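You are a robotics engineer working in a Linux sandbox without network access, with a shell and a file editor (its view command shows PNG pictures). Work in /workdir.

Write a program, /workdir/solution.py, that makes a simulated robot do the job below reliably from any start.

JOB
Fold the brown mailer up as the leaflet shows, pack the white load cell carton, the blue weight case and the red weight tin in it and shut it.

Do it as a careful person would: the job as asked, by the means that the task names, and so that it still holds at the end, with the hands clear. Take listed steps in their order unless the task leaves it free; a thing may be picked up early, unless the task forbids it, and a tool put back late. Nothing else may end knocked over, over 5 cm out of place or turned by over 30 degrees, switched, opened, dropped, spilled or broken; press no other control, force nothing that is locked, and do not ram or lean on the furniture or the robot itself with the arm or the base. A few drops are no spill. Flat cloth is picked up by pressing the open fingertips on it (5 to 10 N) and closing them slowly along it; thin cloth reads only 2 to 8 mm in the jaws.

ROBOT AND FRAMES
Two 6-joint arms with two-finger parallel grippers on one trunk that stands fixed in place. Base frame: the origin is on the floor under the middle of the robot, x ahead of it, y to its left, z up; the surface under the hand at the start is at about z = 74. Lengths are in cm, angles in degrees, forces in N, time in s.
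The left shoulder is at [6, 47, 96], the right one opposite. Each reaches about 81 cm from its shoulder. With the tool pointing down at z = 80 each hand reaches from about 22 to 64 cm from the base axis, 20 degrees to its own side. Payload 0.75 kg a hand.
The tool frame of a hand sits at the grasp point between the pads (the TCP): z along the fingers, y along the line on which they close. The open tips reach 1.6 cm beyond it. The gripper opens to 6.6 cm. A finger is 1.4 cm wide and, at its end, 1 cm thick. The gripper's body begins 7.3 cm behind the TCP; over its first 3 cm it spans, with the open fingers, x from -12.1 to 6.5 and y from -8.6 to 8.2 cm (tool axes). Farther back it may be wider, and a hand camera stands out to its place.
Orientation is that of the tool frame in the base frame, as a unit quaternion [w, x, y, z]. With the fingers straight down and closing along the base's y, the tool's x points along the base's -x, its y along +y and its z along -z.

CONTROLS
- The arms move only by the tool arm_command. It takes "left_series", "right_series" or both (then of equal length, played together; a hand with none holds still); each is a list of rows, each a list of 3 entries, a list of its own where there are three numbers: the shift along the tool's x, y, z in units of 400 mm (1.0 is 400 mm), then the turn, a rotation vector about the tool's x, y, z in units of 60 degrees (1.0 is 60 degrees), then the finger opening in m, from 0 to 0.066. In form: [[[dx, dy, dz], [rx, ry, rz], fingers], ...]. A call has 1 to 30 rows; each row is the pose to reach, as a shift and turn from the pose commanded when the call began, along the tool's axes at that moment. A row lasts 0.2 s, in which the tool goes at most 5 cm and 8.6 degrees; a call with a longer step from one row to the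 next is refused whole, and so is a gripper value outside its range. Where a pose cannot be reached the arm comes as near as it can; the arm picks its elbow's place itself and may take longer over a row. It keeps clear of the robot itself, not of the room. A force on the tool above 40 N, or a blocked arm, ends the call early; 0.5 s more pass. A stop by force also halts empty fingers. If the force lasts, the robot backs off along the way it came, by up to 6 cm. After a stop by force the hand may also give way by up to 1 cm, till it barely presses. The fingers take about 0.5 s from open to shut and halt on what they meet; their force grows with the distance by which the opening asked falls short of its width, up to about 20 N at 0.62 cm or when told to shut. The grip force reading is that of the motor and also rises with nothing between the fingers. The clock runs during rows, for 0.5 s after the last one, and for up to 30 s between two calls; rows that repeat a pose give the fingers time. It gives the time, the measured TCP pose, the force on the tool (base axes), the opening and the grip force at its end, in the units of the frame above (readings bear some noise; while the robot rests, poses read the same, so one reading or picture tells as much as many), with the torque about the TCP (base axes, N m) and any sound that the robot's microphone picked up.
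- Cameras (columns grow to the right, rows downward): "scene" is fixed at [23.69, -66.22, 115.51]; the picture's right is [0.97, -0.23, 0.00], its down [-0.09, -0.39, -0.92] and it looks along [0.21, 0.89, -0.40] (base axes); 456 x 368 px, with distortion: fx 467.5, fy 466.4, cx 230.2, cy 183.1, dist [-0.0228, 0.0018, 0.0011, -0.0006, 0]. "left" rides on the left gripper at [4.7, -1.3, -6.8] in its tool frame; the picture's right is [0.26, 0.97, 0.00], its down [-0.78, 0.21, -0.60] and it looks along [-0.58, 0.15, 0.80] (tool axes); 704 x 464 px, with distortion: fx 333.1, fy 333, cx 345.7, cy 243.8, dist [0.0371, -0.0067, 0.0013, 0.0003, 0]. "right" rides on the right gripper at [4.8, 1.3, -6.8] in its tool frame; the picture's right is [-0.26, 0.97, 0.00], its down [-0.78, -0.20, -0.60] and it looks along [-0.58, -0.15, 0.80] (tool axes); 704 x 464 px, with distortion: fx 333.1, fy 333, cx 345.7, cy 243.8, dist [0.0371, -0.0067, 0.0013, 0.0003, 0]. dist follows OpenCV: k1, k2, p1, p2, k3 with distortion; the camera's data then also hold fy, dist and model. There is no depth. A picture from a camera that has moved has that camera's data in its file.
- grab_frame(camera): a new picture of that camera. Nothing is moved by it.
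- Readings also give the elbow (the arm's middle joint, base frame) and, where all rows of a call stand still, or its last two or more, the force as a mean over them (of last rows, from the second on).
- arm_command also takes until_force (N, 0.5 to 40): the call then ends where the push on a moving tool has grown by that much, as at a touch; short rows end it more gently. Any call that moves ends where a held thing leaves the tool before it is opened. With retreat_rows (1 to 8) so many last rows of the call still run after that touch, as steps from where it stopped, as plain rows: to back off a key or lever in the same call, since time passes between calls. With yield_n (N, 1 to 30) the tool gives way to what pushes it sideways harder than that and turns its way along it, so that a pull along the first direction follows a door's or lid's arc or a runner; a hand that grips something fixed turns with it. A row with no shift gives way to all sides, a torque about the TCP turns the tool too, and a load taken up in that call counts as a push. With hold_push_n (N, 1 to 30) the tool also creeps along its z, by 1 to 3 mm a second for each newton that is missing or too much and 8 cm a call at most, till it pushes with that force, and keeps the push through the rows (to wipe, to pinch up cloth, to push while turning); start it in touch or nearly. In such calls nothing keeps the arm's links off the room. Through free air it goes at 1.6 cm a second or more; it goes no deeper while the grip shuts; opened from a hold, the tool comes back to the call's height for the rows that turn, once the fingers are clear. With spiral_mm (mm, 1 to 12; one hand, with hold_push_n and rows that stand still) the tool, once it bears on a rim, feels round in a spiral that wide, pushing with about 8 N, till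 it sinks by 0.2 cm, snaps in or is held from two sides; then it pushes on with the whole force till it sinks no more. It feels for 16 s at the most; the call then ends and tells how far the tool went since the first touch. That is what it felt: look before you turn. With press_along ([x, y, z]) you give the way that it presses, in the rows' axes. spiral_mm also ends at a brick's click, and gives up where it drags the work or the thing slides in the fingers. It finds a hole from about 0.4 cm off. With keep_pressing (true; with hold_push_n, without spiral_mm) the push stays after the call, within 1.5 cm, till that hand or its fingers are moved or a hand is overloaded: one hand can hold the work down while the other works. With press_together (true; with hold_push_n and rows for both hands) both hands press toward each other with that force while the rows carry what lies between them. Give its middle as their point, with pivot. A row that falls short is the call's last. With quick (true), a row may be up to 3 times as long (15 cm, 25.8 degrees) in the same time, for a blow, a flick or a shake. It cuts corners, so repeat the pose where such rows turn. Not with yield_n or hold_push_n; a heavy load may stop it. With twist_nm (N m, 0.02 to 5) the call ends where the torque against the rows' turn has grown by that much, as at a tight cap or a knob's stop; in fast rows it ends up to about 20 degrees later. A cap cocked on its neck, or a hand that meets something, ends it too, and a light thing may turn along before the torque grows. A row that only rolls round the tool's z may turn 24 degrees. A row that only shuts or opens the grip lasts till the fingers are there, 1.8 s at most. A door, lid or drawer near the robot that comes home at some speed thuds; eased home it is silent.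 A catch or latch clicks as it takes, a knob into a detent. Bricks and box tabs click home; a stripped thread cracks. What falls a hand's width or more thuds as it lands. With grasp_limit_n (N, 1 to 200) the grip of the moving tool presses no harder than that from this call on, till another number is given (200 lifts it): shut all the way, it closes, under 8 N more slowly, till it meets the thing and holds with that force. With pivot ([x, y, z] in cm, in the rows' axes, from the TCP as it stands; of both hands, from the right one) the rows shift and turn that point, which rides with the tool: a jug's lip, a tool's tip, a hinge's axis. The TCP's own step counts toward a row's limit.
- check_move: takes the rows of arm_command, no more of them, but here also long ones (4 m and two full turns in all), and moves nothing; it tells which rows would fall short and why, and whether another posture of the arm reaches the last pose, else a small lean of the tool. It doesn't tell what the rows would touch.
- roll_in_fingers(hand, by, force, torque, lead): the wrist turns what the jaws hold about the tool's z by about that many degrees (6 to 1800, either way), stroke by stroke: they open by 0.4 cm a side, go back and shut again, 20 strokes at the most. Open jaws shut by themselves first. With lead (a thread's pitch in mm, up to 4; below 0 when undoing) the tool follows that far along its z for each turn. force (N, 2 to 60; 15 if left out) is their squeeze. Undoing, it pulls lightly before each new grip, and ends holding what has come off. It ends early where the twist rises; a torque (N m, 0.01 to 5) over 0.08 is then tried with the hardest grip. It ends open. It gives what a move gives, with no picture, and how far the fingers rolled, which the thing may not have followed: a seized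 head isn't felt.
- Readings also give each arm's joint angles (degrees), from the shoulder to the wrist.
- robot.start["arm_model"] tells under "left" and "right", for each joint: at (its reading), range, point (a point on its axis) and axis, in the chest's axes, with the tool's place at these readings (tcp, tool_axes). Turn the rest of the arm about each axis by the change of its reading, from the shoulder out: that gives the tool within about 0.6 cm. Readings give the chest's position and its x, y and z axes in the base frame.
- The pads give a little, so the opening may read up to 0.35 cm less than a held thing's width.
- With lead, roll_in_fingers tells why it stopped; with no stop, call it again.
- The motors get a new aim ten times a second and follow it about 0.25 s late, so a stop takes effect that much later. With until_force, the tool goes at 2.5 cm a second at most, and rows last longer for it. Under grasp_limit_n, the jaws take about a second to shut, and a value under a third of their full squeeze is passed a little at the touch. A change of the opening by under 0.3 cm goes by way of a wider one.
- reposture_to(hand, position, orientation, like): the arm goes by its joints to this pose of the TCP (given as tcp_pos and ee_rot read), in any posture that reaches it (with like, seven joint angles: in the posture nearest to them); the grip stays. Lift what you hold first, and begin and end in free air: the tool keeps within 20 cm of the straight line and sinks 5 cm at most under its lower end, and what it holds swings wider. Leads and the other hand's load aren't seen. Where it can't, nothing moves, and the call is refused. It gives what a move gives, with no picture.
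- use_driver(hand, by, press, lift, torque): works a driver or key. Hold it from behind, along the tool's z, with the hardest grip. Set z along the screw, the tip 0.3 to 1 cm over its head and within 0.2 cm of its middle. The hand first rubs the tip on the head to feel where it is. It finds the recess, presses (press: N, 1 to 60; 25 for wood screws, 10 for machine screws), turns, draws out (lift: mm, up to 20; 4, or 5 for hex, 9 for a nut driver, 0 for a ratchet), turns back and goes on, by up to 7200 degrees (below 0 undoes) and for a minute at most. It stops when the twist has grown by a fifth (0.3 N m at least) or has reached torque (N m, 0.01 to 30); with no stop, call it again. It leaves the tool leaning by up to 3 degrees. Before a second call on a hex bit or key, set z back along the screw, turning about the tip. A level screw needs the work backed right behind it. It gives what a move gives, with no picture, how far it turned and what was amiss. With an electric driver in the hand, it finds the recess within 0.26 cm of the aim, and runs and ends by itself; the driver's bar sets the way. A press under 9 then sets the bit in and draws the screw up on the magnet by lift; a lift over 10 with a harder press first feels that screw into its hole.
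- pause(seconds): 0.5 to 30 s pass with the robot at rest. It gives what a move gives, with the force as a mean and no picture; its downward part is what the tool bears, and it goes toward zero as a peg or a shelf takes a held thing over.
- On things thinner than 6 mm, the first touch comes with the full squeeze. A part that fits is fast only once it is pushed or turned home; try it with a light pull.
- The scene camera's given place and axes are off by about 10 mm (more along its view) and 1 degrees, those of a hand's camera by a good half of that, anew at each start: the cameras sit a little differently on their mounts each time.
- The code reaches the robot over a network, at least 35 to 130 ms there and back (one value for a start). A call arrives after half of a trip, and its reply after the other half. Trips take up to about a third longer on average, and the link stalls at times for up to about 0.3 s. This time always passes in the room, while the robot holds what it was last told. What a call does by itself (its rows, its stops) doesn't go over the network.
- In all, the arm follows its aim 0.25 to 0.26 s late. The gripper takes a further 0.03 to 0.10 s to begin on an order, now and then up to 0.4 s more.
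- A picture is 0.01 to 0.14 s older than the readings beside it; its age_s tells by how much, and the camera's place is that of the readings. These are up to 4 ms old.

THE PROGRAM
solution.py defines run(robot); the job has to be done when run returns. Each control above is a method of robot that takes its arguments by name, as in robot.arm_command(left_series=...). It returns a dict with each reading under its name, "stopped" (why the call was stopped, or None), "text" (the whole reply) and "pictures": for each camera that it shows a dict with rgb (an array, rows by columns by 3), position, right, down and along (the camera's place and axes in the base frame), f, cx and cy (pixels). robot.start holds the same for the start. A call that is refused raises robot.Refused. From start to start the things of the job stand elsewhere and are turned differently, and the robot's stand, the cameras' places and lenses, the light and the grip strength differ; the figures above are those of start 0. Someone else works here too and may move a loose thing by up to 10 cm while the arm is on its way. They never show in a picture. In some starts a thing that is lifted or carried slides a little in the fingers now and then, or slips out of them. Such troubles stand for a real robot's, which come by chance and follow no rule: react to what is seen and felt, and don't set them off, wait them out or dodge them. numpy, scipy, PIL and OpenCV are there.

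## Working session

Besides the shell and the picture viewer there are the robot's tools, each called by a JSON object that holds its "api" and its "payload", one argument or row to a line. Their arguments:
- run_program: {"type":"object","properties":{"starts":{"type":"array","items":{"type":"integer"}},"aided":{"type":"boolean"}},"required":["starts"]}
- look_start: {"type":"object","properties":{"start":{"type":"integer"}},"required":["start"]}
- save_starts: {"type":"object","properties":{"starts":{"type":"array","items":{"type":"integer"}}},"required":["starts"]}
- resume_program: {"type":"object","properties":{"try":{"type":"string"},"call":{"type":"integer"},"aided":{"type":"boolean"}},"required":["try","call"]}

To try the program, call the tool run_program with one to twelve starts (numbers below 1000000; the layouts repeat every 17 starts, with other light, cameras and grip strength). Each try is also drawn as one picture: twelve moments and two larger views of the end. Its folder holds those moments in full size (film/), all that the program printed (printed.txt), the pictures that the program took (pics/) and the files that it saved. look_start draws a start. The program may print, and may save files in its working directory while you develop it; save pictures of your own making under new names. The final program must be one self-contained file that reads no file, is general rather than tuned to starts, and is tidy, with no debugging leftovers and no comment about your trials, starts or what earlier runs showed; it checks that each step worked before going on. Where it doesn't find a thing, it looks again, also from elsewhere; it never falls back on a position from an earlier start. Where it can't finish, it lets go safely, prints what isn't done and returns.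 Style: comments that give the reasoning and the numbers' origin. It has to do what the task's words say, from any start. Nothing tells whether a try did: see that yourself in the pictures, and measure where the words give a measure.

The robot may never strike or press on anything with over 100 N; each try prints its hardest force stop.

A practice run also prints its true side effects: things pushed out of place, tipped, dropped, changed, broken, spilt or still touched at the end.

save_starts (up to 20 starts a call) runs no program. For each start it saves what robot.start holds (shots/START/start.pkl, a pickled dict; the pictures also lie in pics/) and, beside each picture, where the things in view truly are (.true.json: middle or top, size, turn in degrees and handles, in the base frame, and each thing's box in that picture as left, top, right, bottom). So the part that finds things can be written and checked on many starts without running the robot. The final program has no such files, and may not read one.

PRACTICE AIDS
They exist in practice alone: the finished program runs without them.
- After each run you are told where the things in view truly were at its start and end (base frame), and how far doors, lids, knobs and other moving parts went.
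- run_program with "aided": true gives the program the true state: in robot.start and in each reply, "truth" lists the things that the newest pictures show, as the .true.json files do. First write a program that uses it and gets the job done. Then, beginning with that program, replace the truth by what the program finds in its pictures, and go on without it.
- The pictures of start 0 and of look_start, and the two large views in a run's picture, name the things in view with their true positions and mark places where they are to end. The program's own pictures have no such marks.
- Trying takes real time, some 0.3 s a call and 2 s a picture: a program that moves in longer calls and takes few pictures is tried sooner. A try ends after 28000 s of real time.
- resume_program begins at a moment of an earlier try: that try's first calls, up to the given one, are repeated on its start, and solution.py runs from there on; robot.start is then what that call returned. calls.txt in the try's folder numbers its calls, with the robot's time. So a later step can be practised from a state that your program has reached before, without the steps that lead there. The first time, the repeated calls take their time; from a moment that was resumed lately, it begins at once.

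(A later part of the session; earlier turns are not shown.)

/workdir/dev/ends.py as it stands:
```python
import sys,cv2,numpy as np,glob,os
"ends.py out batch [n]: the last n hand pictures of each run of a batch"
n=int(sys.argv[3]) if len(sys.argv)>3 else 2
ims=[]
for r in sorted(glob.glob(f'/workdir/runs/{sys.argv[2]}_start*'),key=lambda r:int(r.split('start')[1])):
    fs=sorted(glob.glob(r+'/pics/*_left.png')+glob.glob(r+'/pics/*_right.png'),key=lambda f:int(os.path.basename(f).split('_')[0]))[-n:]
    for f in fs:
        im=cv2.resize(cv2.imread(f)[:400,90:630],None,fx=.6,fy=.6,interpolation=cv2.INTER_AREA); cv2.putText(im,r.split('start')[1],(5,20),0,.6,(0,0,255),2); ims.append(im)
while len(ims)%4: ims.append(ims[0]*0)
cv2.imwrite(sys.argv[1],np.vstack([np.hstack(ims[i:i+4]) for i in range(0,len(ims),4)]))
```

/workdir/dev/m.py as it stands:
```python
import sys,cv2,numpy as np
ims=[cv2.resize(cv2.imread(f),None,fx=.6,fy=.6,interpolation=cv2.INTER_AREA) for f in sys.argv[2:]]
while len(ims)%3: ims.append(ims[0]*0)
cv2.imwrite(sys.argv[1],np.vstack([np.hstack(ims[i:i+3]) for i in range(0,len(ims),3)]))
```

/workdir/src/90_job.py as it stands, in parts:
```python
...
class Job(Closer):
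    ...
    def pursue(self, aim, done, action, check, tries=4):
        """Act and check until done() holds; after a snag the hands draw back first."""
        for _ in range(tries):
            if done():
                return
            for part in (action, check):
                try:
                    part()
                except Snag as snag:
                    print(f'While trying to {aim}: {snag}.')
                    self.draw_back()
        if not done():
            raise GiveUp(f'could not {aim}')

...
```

{"api": "run_program", "payload": {
  "starts": [171,172,174,177,178,181,182,183,185,186]
}}

```text
start 171: the program ran to its end; ended at 1677 s after 656 calls; force stops 1, the hardest at 40 N; side effects: none; picture: runs/091_start171/film.png
truly, at the start (base frame, cm): brown mailer middle [32.2, 25.6, 74.1], turned -75.0 degrees; white load cell carton middle [30.0, -4.3, 74.8], turned -142.0 degrees; brown mailer inside top [32.6, 25.7, 74.3], turned -75.0 degrees; blue weight case middle [40.8, -5.8, 74.8], turned 138.0 degrees; red weight tin middle [45.9, 5.7, 74.8], turned 113.0 degrees; brown mailer right inner wall middle [36.8, 8.0, 74.1], turned to 0.0 degrees (shut 90.0, open 0.0); brown mailer left outer wall middle [29.1, 36.9, 74.1], turned to -0.0 degrees (shut 90.0, open 0.0); brown mailer left back ear middle [37.5, 38.4, 74.1], turned to 0.0 degrees (shut 90.0, open 0.0); brown mailer left wall top middle [28.3, 40.1, 74.1], turned to 0.0 degrees (shut 90.0, open 0.0); brown mailer right wall top middle [36.0, 11.1, 74.1], turned to 0.0 degrees (shut 90.0, open 0.0); brown mailer back wall middle [40.4, 27.8, 74.1], turned to -0.0 degrees (shut 90.0, open 0.0); brown mailer left inner wall middle [27.5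, 43.1, 74.1], turned to 0.0 degrees (shut 90.0, open 0.0); brown mailer front wall middle [23.9, 23.4, 74.1], turned to 0.0 degrees (shut 90.0, open 0.0); blue spacer middle [36.5, -19.0, 74.6], turned -86.0 degrees; brown mailer right outer wall middle [35.2, 14.2, 74.1], turned to -0.0 degrees (shut 90.0, open 0.0); brown mailer right front ear middle [26.9, 12.8, 74.1], turned to -0.0 degrees (shut 90.0, open 0.0)
truly, at the end (base frame, cm): brown mailer middle [35.6, 2.8, 74.1], turned -81.0 degrees; balance base middle [36.5, -47.0, 76.8], turned -90.0 degrees; blue spacer middle [36.5, -27.5, 74.6], turned -95.0 degrees; pan pad middle [51.5, -41.5, 74.9], turned -90.0 degrees; pan pad middle [52.1, -46.5, 74.9], turned -90.0 degrees; pan pad middle [52.1, -36.5, 74.9], turned -90.0 degrees; display module middle [52.0, -54.8, 75.1], turned -90.0 degrees; thumb nut middle [44.0, -27.0, 74.7], turned 0.0 degrees; bar load cell middle [29.0, -23.5, 76.5], turned -90.0 degrees; pan pad middle [51.5, -31.5, 74.9], turned -90.0 degrees; pan carrier middle [32.5, -69.5, 74.8], turned -85.0 degrees; blue spacer middle [36.5, -19.0, 74.6], turned -86.0 degrees; thumb nut middle [44.0, -19.0, 74.7], turned 0.0 degrees; brown mailer left wall top middle [34.3, 11.2, 80.0], turned to 84.9 degrees (shut 90.0, open 0.0); round pan middle [49.0, -70.5, 75.3], turned 0.0 degrees; balance leaflet middle [70.4, -47.0, 87.3], turned -90.0 degrees
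truly, parts that move: brown mailer right inner wall turns from 90 (shut) to 0 (open) degrees: 0 at the start, 0 to 110.2 on the way, 95.1 at the end; brown mailer left outer wall turns from 90 (shut) to 0 (open) degrees: -0 at the start, -0 to 90.5 on the way, 89.5 at the end; brown mailer left back ear turns from 90 (shut) to 0 (open) degrees: 0 at the start, -78.9 to 149.4 on the way, 89.5 at the end; brown mailer left wall top turns from 90 (shut) to 0 (open) degrees: 0 at the start, 0 to 99.7 on the way, 84.9 at the end; brown mailer right wall top turns from 90 (shut) to 0 (open) degrees: 0 at the start, 0 to 98.6 on the way, 84.2 at the end; brown mailer back wall turns from 90 (shut) to 0 (open) degrees: -0 at the start, -0.1 to 161.1 on the way, 89.4 at the end; brown mailer left inner wall turns from 90 (shut) to 0 (open) degrees: 0 at the start, 0 to 104.1 on the way, 94.4 at the end; brown mailer front wall turns from 90 (shut) to 0 (open) degrees: 0 at the start, 0 to 146.7 on the way, 87.6 at the end
0)
CKPT close 656 t 1677 pics 93 cpu 256
ALL DONE
real 1636

start 172: the program ran to its end; ended at 337 s after 198 calls; force stops 0; side effects: none; picture: runs/091_start172/film.png
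truly, at the start (base frame, cm): brown mailer middle [35.5, 30.7, 74.1], turned -105.0 degrees; white load cell carton middle [57.3, 8.0, 74.8], turned -110.0 degrees; brown mailer inside top [35.9, 30.6, 74.3], turned -105.0 degrees; blue weight case middle [28.6, -8.8, 74.8], turned 27.0 degrees; red weight tin middle [43.5, -1.4, 74.8], turned -45.0 degrees; brown mailer front wall middle [27.3, 32.9, 74.1], turned to 0.0 degrees (shut 90.0, open 0.0); brown mailer left front ear middle [30.3, 43.5, 74.1], turned to -0.0 degrees (shut 90.0, open 0.0); brown mailer left outer wall middle [38.7, 42.0, 74.1], turned to -0.0 degrees (shut 90.0, open 0.0); brown mailer left wall top middle [39.5, 45.1, 74.1], turned to 0.0 degrees (shut 90.0, open 0.0); blue spacer middle [36.5, -19.0, 74.6], turned -86.0 degrees; brown mailer back wall middle [43.8, 28.4, 74.1], turned to -0.0 degrees (shut 90.0, open 0.0); brown mailer left back ear middle [46.6, 39.0, 74.1], turned to 0.0 degrees (shut 90.0, open 0.0); brown mailer right inner wall middle [30.7, 13.1, 74.1], turned to 0.0 degrees (shut 90.0, open 0.0); brown mailer left inner wall middle [40.4, 48.2, 74.1], turned to 0.0 degrees (shut 90.0, open 0.0); brown mailer right front ear middle [24.5, 22.3, 74.1], turned to -0.0 degrees (shut 90.0, open 0.0); thumb nut middle [44.0, -19.0, 74.7], turned 0.0 degrees
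truly, at the end (base frame, cm): brown mailer middle [35.5, 30.7, 74.1], turned -105.0 degrees; white load cell carton middle [63.6, 7.5, 74.8], turned -121.0 degrees; brown mailer inside top [35.9, 30.6, 74.3], turned -105.0 degrees; blue weight case middle [28.6, -8.8, 74.8], turned 27.0 degrees; red weight tin middle [43.5, -1.4, 74.8], turned -45.0 degrees; balance base middle [36.5, -47.0, 76.8], turned -90.0 degrees; brown mailer left front ear middle [30.3, 43.5, 74.1], turned to -0.0 degrees (shut 90.0, open 0.0); brown mailer left wall top middle [39.5, 45.1, 74.1], turned to 0.0 degrees (shut 90.0, open 0.0); brown mailer left outer wall middle [38.7, 42.0, 74.1], turned to -0.0 degrees (shut 90.0, open 0.0); brown mailer left inner wall middle [40.4, 48.2, 74.1], turned to 0.0 degrees (shut 90.0, open 0.0); brown mailer front wall middle [27.3, 32.9, 74.1], turned to 0.0 degrees (shut 90.0, open 0.0); brown mailer left back ear middle [46.6, 39.0, 74.1], turned to 0.0 degrees (shut 90.0, open 0.0); blue spacer middle [36.5, -27.5, 74.6], turned -95.0 degrees; pan pad middle [51.5, -41.5, 74.9], turned -90.0 degrees; pan pad middle [52.1, -46.5, 74.9], turned -90.0 degrees; pan pad middle [52.1, -36.5, 74.9], turned -90.0 degrees
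truly, parts that move: brown mailer front wall turns from 90 (shut) to 0 (open) degrees: 0 at the start, 0 to 0 on the way, 0 at the end; brown mailer left front ear turns from 90 (shut) to 0 (open) degrees: -0 at the start, -0 to -0 on the way, -0 at the end; brown mailer left outer wall turns from 90 (shut) to 0 (open) degrees: -0 at the start, -0 to -0 on the way, -0 at the end; brown mailer left wall top turns from 90 (shut) to 0 (open) degrees: 0 at the start, 0 to 0 on the way, 0 at the end; brown mailer back wall turns from 90 (shut) to 0 (open) degrees: -0 at the start, -0 to -0 on the way, -0 at the end; brown mailer left back ear turns from 90 (shut) to 0 (open) degrees: 0 at the start, 0 to 0 on the way, 0 at the end; brown mailer right inner wall turns from 90 (shut) to 0 (open) degrees: 0 at the start, 0 to 0 on the way, 0 at the end; brown mailer left inner wall turns from 90 (shut) to 0 (open) degrees: 0 at the start, 0 to 0 on the way, 0 at the end
UP could not move the white load cell carton aside
real 448

start 174: the program ran to its end; ended at 1631 s after 638 calls; force stops 0; side effects: none; picture: runs/091_start174/film.png
truly, at the start (base frame, cm): brown mailer middle [34.8, 8.3, 74.1], turned -77.0 degrees; white load cell carton middle [52.6, -9.3, 74.8], turned 161.0 degrees; brown mailer inside top [35.2, 8.4, 74.3], turned -77.0 degrees; blue weight case middle [61.7, -8.8, 74.8], turned 97.0 degrees; red weight tin middle [54.4, -17.0, 74.8], turned -71.0 degrees; brown mailer back wall middle [43.1, 10.3, 74.1], turned to -0.0 degrees (shut 90.0, open 0.0); brown mailer left back ear middle [40.5, 20.9, 74.1], turned to 0.0 degrees (shut 90.0, open 0.0); brown mailer right inner wall middle [38.9, -9.4, 74.1],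 turned to 0.0 degrees (shut 90.0, open 0.0); brown mailer left outer wall middle [32.1, 19.8, 74.1], turned to -0.0 degrees (shut 90.0, open 0.0); blue spacer middle [36.5, -29.0, 74.6], turned -86.0 degrees; brown mailer right wall top middle [38.2, -6.3, 74.1], turned to 0.0 degrees (shut 90.0, open 0.0); brown mailer lid middle [51.3, 12.2, 74.1], turned to -0.0 degrees (shut 90.0, open 0.0); thumb nut middle [44.0, -29.0, 74.7], turned 0.0 degrees; brown mailer left lid wing middle [49.1, 21.8, 74.1], turned to 0.0 degrees (shut 90.0, open 0.0); brown mailer left wall top middle [31.4, 22.9, 74.1], turned to 0.0 degrees (shut 90.0, open 0.0); brown mailer right outer wall middle [37.5, -3.1, 74.1], turned to -0.0 degrees (shut 90.0, open 0.0)
truly, at the end (base frame, cm): brown mailer middle [35.9, 1.9, 74.1], turned -84.0 degrees; blue spacer middle [36.5, -37.5, 74.6], turned -95.0 degrees; bar load cell middle [29.0, -33.5, 76.5], turned -90.0 degrees; balance base middle [36.5, -57.0, 76.8], turned -90.0 degrees; thumb nut middle [44.0, -37.0, 74.7], turned 0.0 degrees; blue spacer middle [36.5, -29.0, 74.6], turned -86.0 degrees; pan pad middle [51.5, -41.5, 74.9], turned -90.0 degrees; pan pad middle [52.1, -46.5, 74.9], turned -90.0 degrees; pan pad middle [51.5, -51.5, 74.9], turned -90.0 degrees; thumb nut middle [44.0, -29.0, 74.7], turned 0.0 degrees; bubble level middle [51.5, -35.5, 74.8], turned -90.0 degrees; pan pad middle [52.1, -56.5, 74.9], turned -90.0 degrees; overload stop middle [51.5, -29.0, 74.6], turned -90.0 degrees; display module middle [52.0, -64.8, 75.1], turned -90.0 degrees; brown mailer left wall top middle [35.0, 10.4, 80.0], turned to 87.6 degrees (shut 90.0, open 0.0); brown mailer left outer wall middle [35.0, 10.8, 77.1],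 turned to 89.5 degrees (shut 90.0, open 0.0)
truly, parts that move: brown mailer back wall turns from 90 (shut) to 0 (open) degrees: -0 at the start, -0.1 to 160.6 on the way, 90.6 at the end; brown mailer left back ear turns from 90 (shut) to 0 (open) degrees: 0 at the start, -77.2 to 145.8 on the way, 89.5 at the end; brown mailer right inner wall turns from 90 (shut) to 0 (open) degrees: 0 at the start, 0 to 110.3 on the way, 94 at the end; brown mailer left outer wall turns from 90 (shut) to 0 (open) degrees: -0 at the start, -0 to 90.4 on the way, 89.5 at the end; brown mailer right wall top turns from 90 (shut) to 0 (open) degrees: 0 at the start, 0 to 99.3 on the way, 85.3 at the end; brown mailer lid turns from 90 (shut) to 0 (open) degrees: -0 at the start, -89.9 to 92 on the way, 91.9 at the end; brown mailer left lid wing turns from 90 (shut) to 0 (open) degrees: 0 at the start, -5.3 to 118.8 on the way, 88.9 at the end; brown mailer left wall top turns from 90 (shut) to 0 (open) degrees: 0 at the start, 0 to 99.8 on the way, 87.6 at the end
9)
CKPT close 638 t 1631 pics 99 cpu 233
ALL DONE
real 1533

start 177: the program ran to its end; ended at 1531 s after 617 calls; force stops 0; side effects: none; picture: runs/091_start177/film.png
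truly, at the start (base frame, cm): brown mailer middle [35.1, 13.4, 74.1], turned -73.0 degrees; white load cell carton middle [52.7, -11.6, 74.8], turned -56.0 degrees; brown mailer inside top [35.5, 13.5, 74.3], turned -73.0 degrees; blue weight case middle [42.5, -13.5, 74.8], turned -100.0 degrees; red weight tin middle [32.3, -15.6, 74.8], turned 47.0 degrees; brown mailer back wall middle [43.3, 16.0, 74.1], turned to -0.0 degrees (shut 90.0, open 0.0); brown mailer left back ear middle [39.8, 26.4, 74.1], turned to 0.0 degrees (shut 90.0, open 0.0); brown mailer left outer wall middle [31.6, 24.6, 74.1], turned to -0.0 degrees (shut 90.0, open 0.0); brown mailer left wall top middle [30.6, 27.7, 74.1], turned to 0.0 degrees (shut 90.0, open 0.0); brown mailer front wall middle [27.0, 10.9, 74.1], turned to 0.0 degrees (shut 90.0, open 0.0); brown mailer left inner wall middle [29.7, 30.7, 74.1], turned to 0.0 degrees (shut 90.0, open 0.0); brown mailer left front ear middle [23.8, 21.4, 74.1], turned to -0.0 degrees (shut 90.0, open 0.0); brown mailer left lid wing middle [48.4, 27.9, 74.1], turned to 0.0 degrees (shut 90.0, open 0.0); brown mailer lid middle [51.3, 18.5, 74.1], turned to -0.0 degrees (shut 90.0, open 0.0); brown mailer right back ear middle [46.4, 5.5, 74.1], turned to 0.0 degrees (shut 90.0, open 0.0); brown mailer right outer wall middle [38.6, 2.2, 74.1], turned to -0.0 degrees (shut 90.0, open 0.0)
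truly, at the end (base frame, cm): brown mailer middle [35.6, 1.8, 74.1], turned -84.0 degrees; blue spacer middle [36.5, -37.5, 74.6], turned -95.0 degrees; bar load cell middle [29.0, -33.5, 76.5], turned -90.0 degrees; balance base middle [36.5, -57.0, 76.8], turned -90.0 degrees; thumb nut middle [44.0, -37.0, 74.7], turned 0.0 degrees; blue spacer middle [36.5, -29.0, 74.6], turned -86.0 degrees; pan pad middle [51.5, -41.5, 74.9], turned -90.0 degrees; pan pad middle [52.1, -46.5, 74.9], turned -90.0 degrees; pan pad middle [51.5, -51.5, 74.9], turned -90.0 degrees; thumb nut middle [44.0, -29.0, 74.7], turned 0.0 degrees; bubble level middle [51.5, -35.5, 74.8], turned -90.0 degrees; pan pad middle [52.1, -56.5, 74.9], turned -90.0 degrees; overload stop middle [51.5, -29.0, 74.6], turned -90.0 degrees; display module middle [52.0, -64.8, 75.1], turned -90.0 degrees; brown mailer left wall top middle [34.7, 10.3, 80.0], turned to 90.4 degrees (shut 90.0, open 0.0); brown mailer left outer wall middle [34.6, 10.6, 77.1], turned to 89.5 degrees (shut 90.0, open 0.0)
truly, parts that move: brown mailer back wall turns from 90 (shut) to 0 (open) degrees: -0 at the start, -0.1 to 161 on the way, 89.8 at the end; brown mailer left back ear turns from 90 (shut) to 0 (open) degrees: 0 at the start, -78.7 to 150.3 on the way, 89.5 at the end; brown mailer left outer wall turns from 90 (shut) to 0 (open) degrees: -0 at the start, -0 to 90.4 on the way, 89.5 at the end; brown mailer left wall top turns from 90 (shut) to 0 (open) degrees: 0 at the start, 0 to 98.9 on the way, 90.4 at the end; brown mailer front wall turns from 90 (shut) to 0 (open) degrees: 0 at the start, 0 to 147.1 on the way, 87 at the end; brown mailer left inner wall turns from 90 (shut) to 0 (open) degrees: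 0 at the start, 0 to 110 on the way, 88.9 at the end; brown mailer left front ear turns from 90 (shut) to 0 (open) degrees: -0 at the start, -25.2 to 145.8 on the way, 89.5 at the end; brown mailer left lid wing turns from 90 (shut) to 0 (open) degrees: 0 at the start, -4.6 to 123 on the way, 88.9 at the end
5)
CKPT close 617 t 1531 pics 81 cpu 193
ALL DONE
real 1506

start 178: the program ran to its end; ended at 1862 s after 697 calls; force stops 0; side effects: none; picture: runs/091_start178/film.png
truly, at the start (base frame, cm): brown mailer middle [36.3, 14.8, 74.1], turned -90.0 degrees; white load cell carton middle [52.0, -7.1, 74.8], turned 78.0 degrees; brown mailer inside top [36.7, 14.8, 74.3], turned -90.0 degrees; blue weight case middle [37.6, -11.0, 74.8], turned -64.0 degrees; red weight tin middle [53.2, -17.3, 74.8], turned -48.0 degrees; brown mailer front wall middle [27.7, 14.8, 74.1], turned to -0.0 degrees (shut 90.0, open 0.0); brown mailer left front ear middle [27.9, 25.8, 74.1], turned to -0.0 degrees (shut 90.0, open 0.0); brown mailer left outer wall middle [36.3, 26.6, 74.1], turned to -0.0 degrees (shut 90.0, open 0.0); brown mailer right inner wall middle [36.2, -3.4, 74.1], turned to 0.0 degrees (shut 90.0, open 0.0); brown mailer right front ear middle [27.8, 3.9, 74.1], turned to -0.0 degrees (shut 90.0, open 0.0); brown mailer back wall middle [44.8, 14.8, 74.1], turned to -0.0 degrees (shut 90.0, open 0.0); brown mailer right outer wall middle [36.2, 3.0, 74.1], turned to -0.0 degrees (shut 90.0, open 0.0); brown mailer right wall top middle [36.2, -0.2, 74.1], turned to 0.0 degrees (shut 90.0, open 0.0); brown mailer left wall top middle [36.3, 29.8, 74.1], turned to 0.0 degrees (shut 90.0, open 0.0); brown mailer left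 back ear middle [44.7, 25.7, 74.1], turned to 0.0 degrees (shut 90.0, open 0.0); brown mailer right back ear middle [44.6, 3.8, 74.1], turned to 0.0 degrees (shut 90.0, open 0.0)
truly, at the end (base frame, cm): brown mailer middle [35.8, 2.5, 74.1], turned -84.0 degrees; balance base middle [41.5, -52.0, 76.8], turned -90.0 degrees; blue spacer middle [41.5, -32.5, 74.6], turned -95.0 degrees; bar load cell middle [34.0, -28.5, 76.5], turned -90.0 degrees; thumb nut middle [49.0, -32.0, 74.7], turned 0.0 degrees; pan pad middle [56.5, -46.5, 74.9], turned -90.0 degrees; blue spacer middle [41.5, -24.0, 74.6], turned -86.0 degrees; pan pad middle [57.1, -41.5, 74.9], turned -90.0 degrees; pan pad middle [57.1, -51.5, 74.9], turned -90.0 degrees; pan pad middle [56.5, -36.5, 74.9], turned -90.0 degrees; thumb nut middle [49.0, -24.0, 74.7], turned 0.0 degrees; bubble level middle [56.5, -30.5, 74.8], turned -90.0 degrees; display module middle [57.0, -59.8, 75.1], turned -90.0 degrees; brown mailer left wall top middle [35.0, 11.0, 80.0], turned to 84.5 degrees (shut 90.0, open 0.0); pan carrier middle [37.5, -74.5, 74.8], turned -85.0 degrees; overload stop middle [56.5, -24.0, 74.6], turned -90.0 degrees
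truly, parts that move: brown mailer front wall turns from 90 (shut) to 0 (open) degrees: -0 at the start, -0 to 146.4 on the way, 86.5 at the end; brown mailer left front ear turns from 90 (shut) to 0 (open) degrees: -0 at the start, -23.3 to 148.6 on the way, 89.5 at the end; brown mailer left outer wall turns from 90 (shut) to 0 (open) degrees: -0 at the start, -0 to 90.4 on the way, 89.5 at the end; brown mailer right inner wall turns from 90 (shut) to 0 (open) degrees: 0 at the start, 0 to 109.6 on the way, 95.5 at the end; brown mailer right front ear turns from 90 (shut) to 0 (open) degrees: -0 at the start, -23.3 to 149.1 on the way, 89.5 at the end; brown mailer back wall turns from 90 (shut) to 0 (open) degrees: -0 at the start, -0.1 to 161.1 on the way, 90.8 at the end; brown mailer right outer wall turns from 90 (shut) to 0 (open) degrees: -0 at the start, -0 to 90.4 on the way, 89.5 at the end; brown mailer right wall top turns from 90 (shut) to 0 (open) degrees: 0 at the start, 0 to 99.7 on the way, 83.7 at the end
)
CKPT close 697 t 1862 pics 112 cpu 296
ALL DONE
real 1807

start 181: the program ran to its end; ended at 1637 s after 641 calls; force stops 0; side effects: none; picture: runs/091_start181/film.png
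truly, at the start (base frame, cm): brown mailer middle [33.1, 29.1, 74.1], turned -66.0 degrees; white load cell carton middle [32.6, 1.2, 74.8], turned 22.0 degrees; blue weight case middle [56.2, 10.6, 74.8], turned -21.0 degrees; red weight tin middle [43.2, -10.6, 74.8], turned 70.0 degrees; brown mailer back wall middle [41.0, 32.6, 74.1], turned to -0.0 degrees (shut 90.0, open 0.0); brown mailer lid middle [48.7, 35.9, 74.1], turned to -0.0 degrees (shut 90.0, open 0.0); blue spacer middle [36.5, -19.0, 74.6], turned -86.0 degrees; brown mailer left back ear middle [36.4, 42.6, 74.1], turned to 0.0 degrees (shut 90.0, open 0.0); brown mailer left lid wing middle [44.8, 45.0, 74.1], turned to 0.0 degrees (shut 90.0, open 0.0); thumb nut middle [44.0, -19.0, 74.7], turned 0.0 degrees; brown mailer right inner wall middle [40.5, 12.5, 74.1], turned to 0.0 degrees (shut 90.0, open 0.0); brown mailer right lid wing middle [52.7, 27.0, 74.1], turned to 0.0 degrees (shut 90.0, open 0.0); brown mailer right back ear middle [45.3, 22.5, 74.1], turned to 0.0 degrees (shut 90.0, open 0.0); brown mailer tuck flap middle [56.0, 39.2, 74.1], turned to -0.0 degrees (shut 90.0, open 0.0); brown mailer left outer wall middle [28.4, 39.9, 74.1], turned to -0.0 degrees (shut 90.0, open 0.0); bar load cell middle [29.0, -23.5, 76.5], turned -90.0 degrees
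truly, at the end (base frame, cm): brown mailer middle [35.3, 1.7, 74.1], turned -82.0 degrees; balance base middle [36.5, -47.0, 76.8], turned -90.0 degrees; pan pad middle [51.5, -41.5, 74.9], turned -90.0 degrees; blue spacer middle [36.5, -27.5, 74.6], turned -95.0 degrees; pan pad middle [52.1, -46.5, 74.9], turned -90.0 degrees; display module middle [52.0, -54.8, 75.1], turned -90.0 degrees; pan pad middle [52.1, -36.5, 74.9], turned -90.0 degrees; thumb nut middle [44.0, -27.0, 74.7], turned 0.0 degrees; bar load cell middle [29.0, -23.5, 76.5], turned -90.0 degrees; pan pad middle [51.5, -31.5, 74.9], turned -90.0 degrees; pan carrier middle [32.5, -69.5, 74.8], turned -85.0 degrees; blue spacer middle [36.5, -19.0, 74.6], turned -86.0 degrees; bubble level middle [51.5, -25.5, 74.8], turned -90.0 degrees; thumb nut middle [44.0, -19.0, 74.7], turned 0.0 degrees; round pan middle [49.0, -70.5, 75.3], turned 0.0 degrees; brown mailer left wall top middle [34.1, 10.1, 80.0], turned to 87.2 degrees (shut 90.0, open 0.0)
truly, parts that move: brown mailer back wall turns from 90 (shut) to 0 (open) degrees: -0 at the start, -0.1 to 161.3 on the way, 90.6 at the end; brown mailer lid turns from 90 (shut) to 0 (open) degrees: -0 at the start, -89.8 to 91.9 on the way, 91.8 at the end; brown mailer left back ear turns from 90 (shut) to 0 (open) degrees: 0 at the start, -78.9 to 149.9 on the way, 89.5 at the end; brown mailer left lid wing turns from 90 (shut) to 0 (open) degrees: 0 at the start, -5.7 to 130.6 on the way, 88.9 at the end; brown mailer right inner wall turns from 90 (shut) to 0 (open) degrees: 0 at the start, -0.1 to 109.1 on the way, 95.4 at the end; brown mailer right lid wing turns from 90 (shut) to 0 (open) degrees: 0 at the start, 0 to 127.4 on the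 way, 88.9 at the end; brown mailer right back ear turns from 90 (shut) to 0 (open) degrees: 0 at the start, -78.9 to 146.8 on the way, 89.5 at the end; brown mailer tuck flap turns from 90 (shut) to 0 (open) degrees: -0 at the start, -0 to 115.6 on the way, 87.6 at the end
3)
CKPT close 641 t 1636 pics 92 cpu 254
ALL DONE
real 1594

start 182: the program ran to its end; ended at 1670 s after 651 calls; force stops 1, the hardest at 40 N; side effects: none; picture: runs/091_start182/film.png
truly, at the start (base frame, cm): brown mailer middle [35.0, 32.6, 74.1], turned -122.0 degrees; white load cell carton middle [47.3, -9.5, 74.8], turned 36.0 degrees; brown mailer inside top [35.4, 32.4, 74.3], turned -122.0 degrees; blue weight case middle [28.9, -9.1, 74.8], turned 147.0 degrees; red weight tin middle [37.0, 0.9, 74.8], turned -141.0 degrees; brown mailer left outer wall middle [41.3, 42.5, 74.1], turned to -0.0 degrees (shut 90.0, open 0.0); brown mailer front wall middle [27.8, 37.2, 74.1], turned to 0.0 degrees (shut 90.0, open 0.0); brown mailer back wall middle [42.3, 28.0, 74.1], turned to -0.0 degrees (shut 90.0, open 0.0); brown mailer left front ear middle [33.8, 46.4, 74.1], turned to -0.0 degrees (shut 90.0, open 0.0); brown mailer left wall top middle [43.0, 45.3, 74.1], turned to 0.0 degrees (shut 90.0, open 0.0); brown mailer left back ear middle [48.0, 37.4, 74.1], turned to 0.0 degrees (shut 90.0, open 0.0); brown mailer left inner wall middle [44.7, 48.0, 74.1], turned to 0.0 degrees (shut 90.0, open 0.0); brown mailer right outer wall middle [28.8, 22.7, 74.1], turned to -0.0 degrees (shut 90.0, open 0.0); brown mailer right front ear middle [22.1, 27.8, 74.1], turned to -0.0 degrees (shut 90.0, open 0.0); brown mailer right back ear middle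 [36.3, 18.8, 74.1], turned to 0.0 degrees (shut 90.0, open 0.0); brown mailer lid middle [49.4, 23.6, 74.1], turned to -0.0 degrees (shut 90.0, open 0.0)
truly, at the end (base frame, cm): brown mailer middle [35.3, 2.9, 74.1], turned -84.0 degrees; balance base middle [36.5, -47.0, 76.8], turned -90.0 degrees; blue spacer middle [36.5, -27.5, 74.6], turned -95.0 degrees; pan pad middle [51.5, -41.5, 74.9], turned -90.0 degrees; pan pad middle [52.1, -46.5, 74.9], turned -90.0 degrees; pan pad middle [52.1, -36.5, 74.9], turned -90.0 degrees; thumb nut middle [44.0, -27.0, 74.7], turned 0.0 degrees; display module middle [52.0, -54.8, 75.1], turned -90.0 degrees; bar load cell middle [29.0, -23.5, 76.5], turned -90.0 degrees; pan pad middle [51.5, -31.5, 74.9], turned -90.0 degrees; pan carrier middle [32.5, -69.5, 74.8], turned -85.0 degrees; blue spacer middle [36.5, -19.0, 74.6], turned -86.0 degrees; bubble level middle [51.5, -25.5, 74.8], turned -90.0 degrees; thumb nut middle [44.0, -19.0, 74.7], turned 0.0 degrees; brown mailer left wall top middle [34.3, 11.4, 80.0], turned to 86.4 degrees (shut 90.0, open 0.0); round pan middle [49.0, -70.5, 75.3], turned 0.0 degrees
truly, parts that move: brown mailer left outer wall turns from 90 (shut) to 0 (open) degrees: -0 at the start, -0 to 90.4 on the way, 89.5 at the end; brown mailer front wall turns from 90 (shut) to 0 (open) degrees: 0 at the start, 0 to 148.1 on the way, 87.6 at the end; brown mailer back wall turns from 90 (shut) to 0 (open) degrees: -0 at the start, -0.1 to 161.3 on the way, 90 at the end; brown mailer left front ear turns from 90 (shut) to 0 (open) degrees: -0 at the start, -13.2 to 149.5 on the way, 89.5 at the end; brown mailer left wall top turns from 90 (shut) to 0 (open) degrees: 0 at the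 start, 0 to 98.8 on the way, 86.4 at the end; brown mailer left back ear turns from 90 (shut) to 0 (open) degrees: 0 at the start, -78.9 to 151.2 on the way, 89.5 at the end; brown mailer left inner wall turns from 90 (shut) to 0 (open) degrees: 0 at the start, -0.1 to 110.2 on the way, 92.9 at the end; brown mailer right outer wall turns from 90 (shut) to 0 (open) degrees: -0 at the start, -0 to 90.4 on the way, 89.5 at the end
4)
CKPT close 651 t 1670 pics 88 cpu 230
ALL DONE
real 1614

start 183: the program ran to its end; ended at 1728 s after 649 calls; force stops 0; side effects: none; picture: runs/091_start183/film.png
truly, at the start (base frame, cm): brown mailer middle [32.3, 15.8, 74.1], turned -80.0 degrees; white load cell carton middle [53.3, -16.2, 74.8], turned -30.0 degrees; brown mailer inside top [32.7, 15.9, 74.3], turned -80.0 degrees; blue weight case middle [35.6, -15.3, 74.8], turned 76.0 degrees; red weight tin middle [42.3, -7.5, 74.8], turned 23.0 degrees; brown mailer back wall middle [40.8, 17.3, 74.1], turned to -0.0 degrees (shut 90.0, open 0.0); brown mailer right back ear middle [42.6, 6.5, 74.1], turned to 0.0 degrees (shut 90.0, open 0.0); brown mailer lid middle [49.0, 18.8, 74.1], turned to -0.0 degrees (shut 90.0, open 0.0); brown mailer right inner wall middle [35.5, -2.1, 74.1], turned to 0.0 degrees (shut 90.0, open 0.0); brown mailer left back ear middle [38.7, 28.1, 74.1], turned to 0.0 degrees (shut 90.0, open 0.0); brown mailer right outer wall middle [34.4, 4.2, 74.1], turned to -0.0 degrees (shut 90.0, open 0.0); brown mailer left outer wall middle [30.3, 27.4, 74.1], turned to -0.0 degrees (shut 90.0, open 0.0); brown mailer front wall middle [23.9, 14.3, 74.1], turned to 0.0 degrees (shut 90.0, open 0.0); brown mailer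 right wall top middle [35.0, 1.1, 74.1], turned to 0.0 degrees (shut 90.0, open 0.0); brown mailer right lid wing middle [50.8, 9.1, 74.1], turned to 0.0 degrees (shut 90.0, open 0.0); brown mailer left lid wing middle [47.4, 28.5, 74.1], turned to 0.0 degrees (shut 90.0, open 0.0)
truly, at the end (base frame, cm): brown mailer middle [35.5, 2.3, 74.1], turned -79.0 degrees; blue spacer middle [36.5, -37.5, 74.6], turned -95.0 degrees; bar load cell middle [29.0, -33.5, 76.5], turned -90.0 degrees; balance base middle [36.5, -57.0, 76.8], turned -90.0 degrees; thumb nut middle [44.0, -37.0, 74.7], turned 0.0 degrees; blue spacer middle [36.5, -29.0, 74.6], turned -86.0 degrees; pan pad middle [51.5, -41.5, 74.9], turned -90.0 degrees; pan pad middle [52.1, -46.5, 74.9], turned -90.0 degrees; pan pad middle [51.5, -51.5, 74.9], turned -90.0 degrees; thumb nut middle [44.0, -29.0, 74.7], turned 0.0 degrees; bubble level middle [51.5, -35.5, 74.8], turned -90.0 degrees; pan pad middle [52.1, -56.5, 74.9], turned -90.0 degrees; overload stop middle [51.5, -29.0, 74.6], turned -90.0 degrees; display module middle [52.0, -64.8, 75.1], turned -90.0 degrees; brown mailer left wall top middle [33.9, 10.6, 80.0], turned to 84.7 degrees (shut 90.0, open 0.0); balance leaflet middle [70.4, -57.0, 87.3], turned -90.0 degrees
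truly, parts that move: brown mailer back wall turns from 90 (shut) to 0 (open) degrees: -0 at the start, -0.1 to 161 on the way, 88.2 at the end; brown mailer right back ear turns from 90 (shut) to 0 (open) degrees: 0 at the start, -78.5 to 146.5 on the way, 89.5 at the end; brown mailer lid turns from 90 (shut) to 0 (open) degrees: -0 at the start, -89.1 to 94.4 on the way, 94.2 at the end; brown mailer right inner wall turns from 90 (shut) to 0 (open) degrees: 0 at the start, 0 to 110.6 on the way, 93.9 at the end; brown mailer left back ear turns from 90 (shut) to 0 (open) degrees: 0 at the start, -78.5 to 147.5 on the way, 89.5 at the end; brown mailer right outer wall turns from 90 (shut) to 0 (open) degrees: -0 at the start, -0.1 to 90.4 on the way, 89.5 at the end; brown mailer left outer wall turns from 90 (shut) to 0 (open) degrees: -0 at the start, -0.1 to 90.4 on the way, 89.5 at the end; brown mailer front wall turns from 90 (shut) to 0 (open) degrees: 0 at the start, 0 to 146.9 on the way, 87.1 at the end
2)
CKPT close 649 t 1728 pics 91 cpu 249
ALL DONE
real 1657

start 185: the program ran to its end; ended at 1556 s after 614 calls; force stops 1, the hardest at 40 N; side effects: none; picture: runs/091_start185/film.png
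truly, at the start (base frame, cm): brown mailer middle [33.2, 19.7, 74.1], turned -59.0 degrees; white load cell carton middle [45.0, -20.4, 74.8], turned -95.0 degrees; brown mailer inside top [33.6, 19.9, 74.3], turned -59.0 degrees; blue weight case middle [35.8, -12.8, 74.8], turned -155.0 degrees; red weight tin middle [28.2, -15.9, 74.8], turned 178.0 degrees; brown mailer back wall middle [40.6, 24.1, 74.1], turned to -0.0 degrees (shut 90.0, open 0.0); brown mailer front wall middle [26.0, 15.2, 74.1], turned to 0.0 degrees (shut 90.0, open 0.0); brown mailer right outer wall middle [39.3, 9.6, 74.1], turned to -0.0 degrees (shut 90.0, open 0.0); brown mailer right back ear middle [46.1, 14.7, 74.1], turned to 0.0 degrees (shut 90.0, open 0.0); brown mailer left back ear middle [34.7, 33.4, 74.1], turned to 0.0 degrees (shut 90.0, open 0.0); brown mailer left outer wall middle [27.1, 29.7, 74.1], turned to -0.0 degrees (shut 90.0, open 0.0); brown mailer lid middle [47.7, 28.5, 74.1], turned to -0.0 degrees (shut 90.0, open 0.0); brown mailer right wall top middle [41.0, 6.9, 74.1], turned to 0.0 degrees (shut 90.0, open 0.0); brown mailer left wall top middle [25.4, 32.5, 74.1], turned to 0.0 degrees (shut 90.0, open 0.0); brown mailer right front ear middle [31.8, 5.9, 74.1], turned to -0.0 degrees (shut 90.0, open 0.0); brown mailer right lid wing middle [52.9, 20.1, 74.1], turned to 0.0 degrees (shut 90.0, open 0.0)
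truly, at the end (base frame, cm): brown mailer middle [34.9, 2.5, 74.1], turned -86.0 degrees; blue spacer middle [36.5, -37.5, 74.6], turned -95.0 degrees; bar load cell middle [29.0, -33.5, 76.5], turned -90.0 degrees; balance base middle [36.5, -57.0, 76.8], turned -90.0 degrees; thumb nut middle [44.0, -37.0, 74.7], turned 0.0 degrees; blue spacer middle [36.5, -29.0, 74.6], turned -86.0 degrees; pan pad middle [51.5, -41.5, 74.9], turned -90.0 degrees; pan pad middle [52.1, -46.5, 74.9], turned -90.0 degrees; pan pad middle [51.5, -51.5, 74.9], turned -90.0 degrees; thumb nut middle [44.0, -29.0, 74.7], turned 0.0 degrees; bubble level middle [51.5, -35.5, 74.8], turned -90.0 degrees; pan pad middle [52.1, -56.5, 74.9], turned -90.0 degrees; overload stop middle [51.5, -29.0, 74.6], turned -90.0 degrees; display module middle [52.0, -64.8, 75.1], turned -90.0 degrees; brown mailer left wall top middle [34.3, 11.1, 80.0], turned to 84.9 degrees (shut 90.0, open 0.0); brown mailer left outer wall middle [34.3, 11.4, 77.1], turned to 89.5 degrees (shut 90.0, open 0.0)
truly, parts that move: brown mailer back wall turns from 90 (shut) to 0 (open) degrees: -0 at the start, -0.1 to 161 on the way, 91.1 at the end; brown mailer front wall turns from 90 (shut) to 0 (open) degrees: 0 at the start, 0 to 146.3 on the way, 85.1 at the end; brown mailer right outer wall turns from 90 (shut) to 0 (open) degrees: -0 at the start, -0 to 90.4 on the way, 89.5 at the end; brown mailer right back ear turns from 90 (shut) to 0 (open) degrees: 0 at the start, -78.6 to 148.3 on the way, 89.5 at the end; brown mailer left back ear turns from 90 (shut) to 0 (open) degrees: 0 at the start, -78.6 to 148.4 on the way, 89.5 at the end; brown mailer left outer wall turns from 90 (shut) to 0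 (open) degrees: -0 at the start, -0 to 90.4 on the way, 89.5 at the end; brown mailer lid turns from 90 (shut) to 0 (open) degrees: -0 at the start, -88.7 to 91.4 on the way, 91.3 at the end; brown mailer right wall top turns from 90 (shut) to 0 (open) degrees: 0 at the start, 0 to 99.6 on the way, 84.8 at the end
4)
CKPT close 614 t 1556 pics 81 cpu 190
ALL DONE
real 1470

start 186: the program ran to its end; ended at 1669 s after 657 calls; force stops 0; side effects: none; picture: runs/091_start186/film.png
truly, at the start (base frame, cm): brown mailer middle [37.3, 21.1, 74.1], turned -69.0 degrees; white load cell carton middle [58.6, -10.7, 74.8], turned 112.0 degrees; brown mailer inside top [37.6, 21.2, 74.3], turned -69.0 degrees; blue weight case middle [34.4, -8.9, 74.8], turned -28.0 degrees; red weight tin middle [42.5, -17.6, 74.8], turned -76.0 degrees; brown mailer front wall middle [29.3, 18.1, 74.1], turned to 0.0 degrees (shut 90.0, open 0.0); brown mailer back wall middle [45.3, 24.1, 74.1], turned to -0.0 degrees (shut 90.0, open 0.0); brown mailer right outer wall middle [41.4, 10.1, 74.1], turned to -0.0 degrees (shut 90.0, open 0.0); brown mailer right front ear middle [33.2, 7.8, 74.1], turned to -0.0 degrees (shut 90.0, open 0.0); brown mailer left outer wall middle [33.1, 32.1, 74.1], turned to -0.0 degrees (shut 90.0, open 0.0); brown mailer right back ear middle [49.0, 13.8, 74.1], turned to 0.0 degrees (shut 90.0, open 0.0); brown mailer right wall top middle [42.5, 7.0, 74.1], turned to 0.0 degrees (shut 90.0, open 0.0); brown mailer left front ear middle [25.5, 28.4, 74.1], turned to -0.0 degrees (shut 90.0, open 0.0); brown mailer left back ear middle [41.3, 34.3, 74.1], turned to 0.0 degrees (shut 90.0, open 0.0); brown mailer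 left wall top middle [32.0, 35.1, 74.1], turned to 0.0 degrees (shut 90.0, open 0.0); brown mailer right inner wall middle [43.6, 4.1, 74.1], turned to 0.0 degrees (shut 90.0, open 0.0)
truly, at the end (base frame, cm): brown mailer middle [35.4, 2.7, 74.1], turned -84.0 degrees; blue spacer middle [36.5, -37.5, 74.6], turned -95.0 degrees; bar load cell middle [29.0, -33.5, 76.5], turned -90.0 degrees; balance base middle [36.5, -57.0, 76.8], turned -90.0 degrees; thumb nut middle [44.0, -37.0, 74.7], turned 0.0 degrees; blue spacer middle [36.5, -29.0, 74.6], turned -86.0 degrees; pan pad middle [51.5, -41.5, 74.9], turned -90.0 degrees; pan pad middle [52.1, -46.5, 74.9], turned -90.0 degrees; pan pad middle [51.5, -51.5, 74.9], turned -90.0 degrees; thumb nut middle [44.0, -29.0, 74.7], turned 0.0 degrees; bubble level middle [51.5, -35.5, 74.8], turned -90.0 degrees; pan pad middle [52.1, -56.5, 74.9], turned -90.0 degrees; overload stop middle [51.5, -29.0, 74.6], turned -90.0 degrees; display module middle [52.0, -64.8, 75.1], turned -90.0 degrees; brown mailer left wall top middle [34.6, 11.2, 80.0], turned to 84.8 degrees (shut 90.0, open 0.0); brown mailer left outer wall middle [34.6, 11.6, 77.1], turned to 89.5 degrees (shut 90.0, open 0.0)
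truly, parts that move: brown mailer front wall turns from 90 (shut) to 0 (open) degrees: 0 at the start, 0 to 144.9 on the way, 85 at the end; brown mailer back wall turns from 90 (shut) to 0 (open) degrees: -0 at the start, -0.1 to 160.9 on the way, 90.5 at the end; brown mailer right outer wall turns from 90 (shut) to 0 (open) degrees: -0 at the start, -0 to 90.4 on the way, 89.5 at the end; brown mailer right front ear turns from 90 (shut) to 0 (open) degrees: -0 at the start, -19.1 to 149.2 on the way, 89.5 at the end; brown mailer left outer wall turns from 90 (shut) to 0 (open) degrees: -0 at the start, -0 to 90.4 on the way, 89.5 at the end; brown mailer right back ear turns from 90 (shut) to 0 (open) degrees: 0 at the start, -78.4 to 147.4 on the way, 89.5 at the end; brown mailer right wall top turns from 90 (shut) to 0 (open) degrees: 0 at the start, 0 to 99.5 on the way, 84.8 at the end; brown mailer left front ear turns from 90 (shut) to 0 (open) degrees: -0 at the start, -19.1 to 147.5 on the way, 89.5 at the end
7)
CKPT close 657 t 1668 pics 90 cpu 234
ALL DONE
real 1584
```

```bash
cd /workdir; for d in runs/091_*; do grep -hE "^While|slipped|Stopped|GIVEUP|FORCE|leant" $d/log.txt | sed -E 's/While trying to //; s/stopped in row [0-9]+ //; s/the force on the tool passed its limit.*/FORCE/' | cut -c1-100 | uniq -c | awk -v d=$(basename $d) '{$1=$1; print d, $0}'; done; sed -n '/CKPT survey/,$p' runs/091_start172/log.txt | cut -c1-130 | head -20; python dev/ends.py /tmp/a.png 091
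```

```text
091_start171 1 !! 499 ['row 1 (left hand): FORCE at 40 N (the readings are fro']
091_start171 1 pack the blue weight case: (left hand): FORCE
091_start172 1 move the white load cell carton aside: the white load cell carton has moved.
091_start172 1 move the white load cell carton aside: there is no way to move the white load cell carton aside.
091_start172 4 move the white load cell carton aside: the white load cell carton is nowhere to be seen.
091_start172 1 GIVEUP could not move the white load cell carton aside
091_start174 1 move the white load cell carton aside: the white load cell carton has moved.
091_start178 1 move the blue weight case aside: the blue weight case has moved.
091_start182 1 !! 414 ['heard: click, click', 'row 4 (right hand): FORCE at 40 N (the readings are fr']
091_start182 1 lock the right wall: (right hand): FORCE
091_start185 1 !! 90 ['row 3 (left hand): FORCE at 40 N (the readings are fro']
091_start185 1 slide the blank into place: (left hand): FORCE
CKPT survey 45 t 104 pics 19 cpu 32
   carry white left lean 24 skew 28 w 3.4 [57.   7.9 70.6] -> [59. 46.] 120
   found  [63.5  7.2 58.8] blue [28.5 -9.  26.8] red 
While trying to move the white load cell carton aside: the white load cell carton has moved.
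   found  [63.5  7.  58.4] blue [28.5 -9.  26.8] red 
While trying to move the white load cell carton aside: there is no way to move the white load cell carton aside.
While trying to move the white load cell carton aside: the white load cell carton is nowhere to be seen.
While trying to move the white load cell carton aside: the white load cell carton is nowhere to be seen.
While trying to move the white load cell carton aside: the white load cell carton is nowhere to be seen.
While trying to move the white load cell carton aside: the white load cell carton is nowhere to be seen.
GIVEUP could not move the white load cell carton aside
real 448
```

View /tmp/a.png

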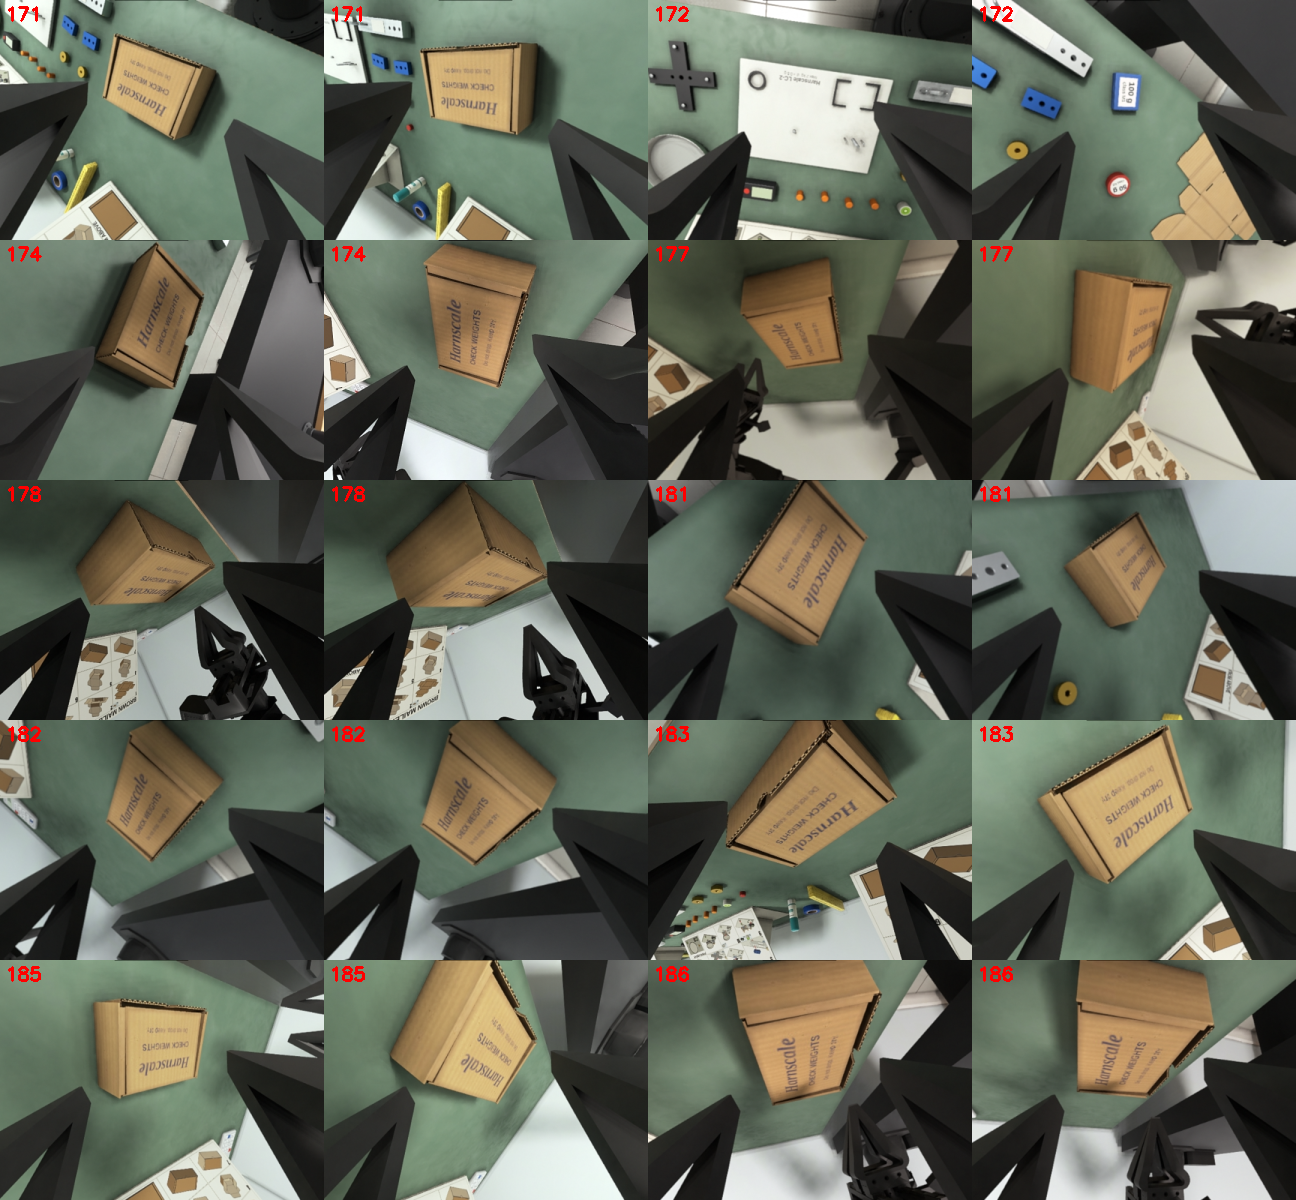

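```bash
cd /workdir; ls runs/091_start172/pics/*.png | xargs -n1 basename | sed -n 20,45p | tr '\n' ' '; P=($(ls runs/091_start172/pics/*.png | sed -n 20,31p)); python dev/m.py /tmp/a.png ${P[@]}
```

```text
054_right.png 057_right.png 059_right.png 064_left.png 066_left.png 069_left.png 072_left.png 074_left.png 079_left.png 081_left.png 084_right.png 088_left.png 091_right.png 095_left.png 098_right.png 100_right.png 103_right.png 106_left.png 109_right.png 111_right.png 114_right.png 116_right.png 118_right.png 120_right.png 124_left.png 127_right.png 
```

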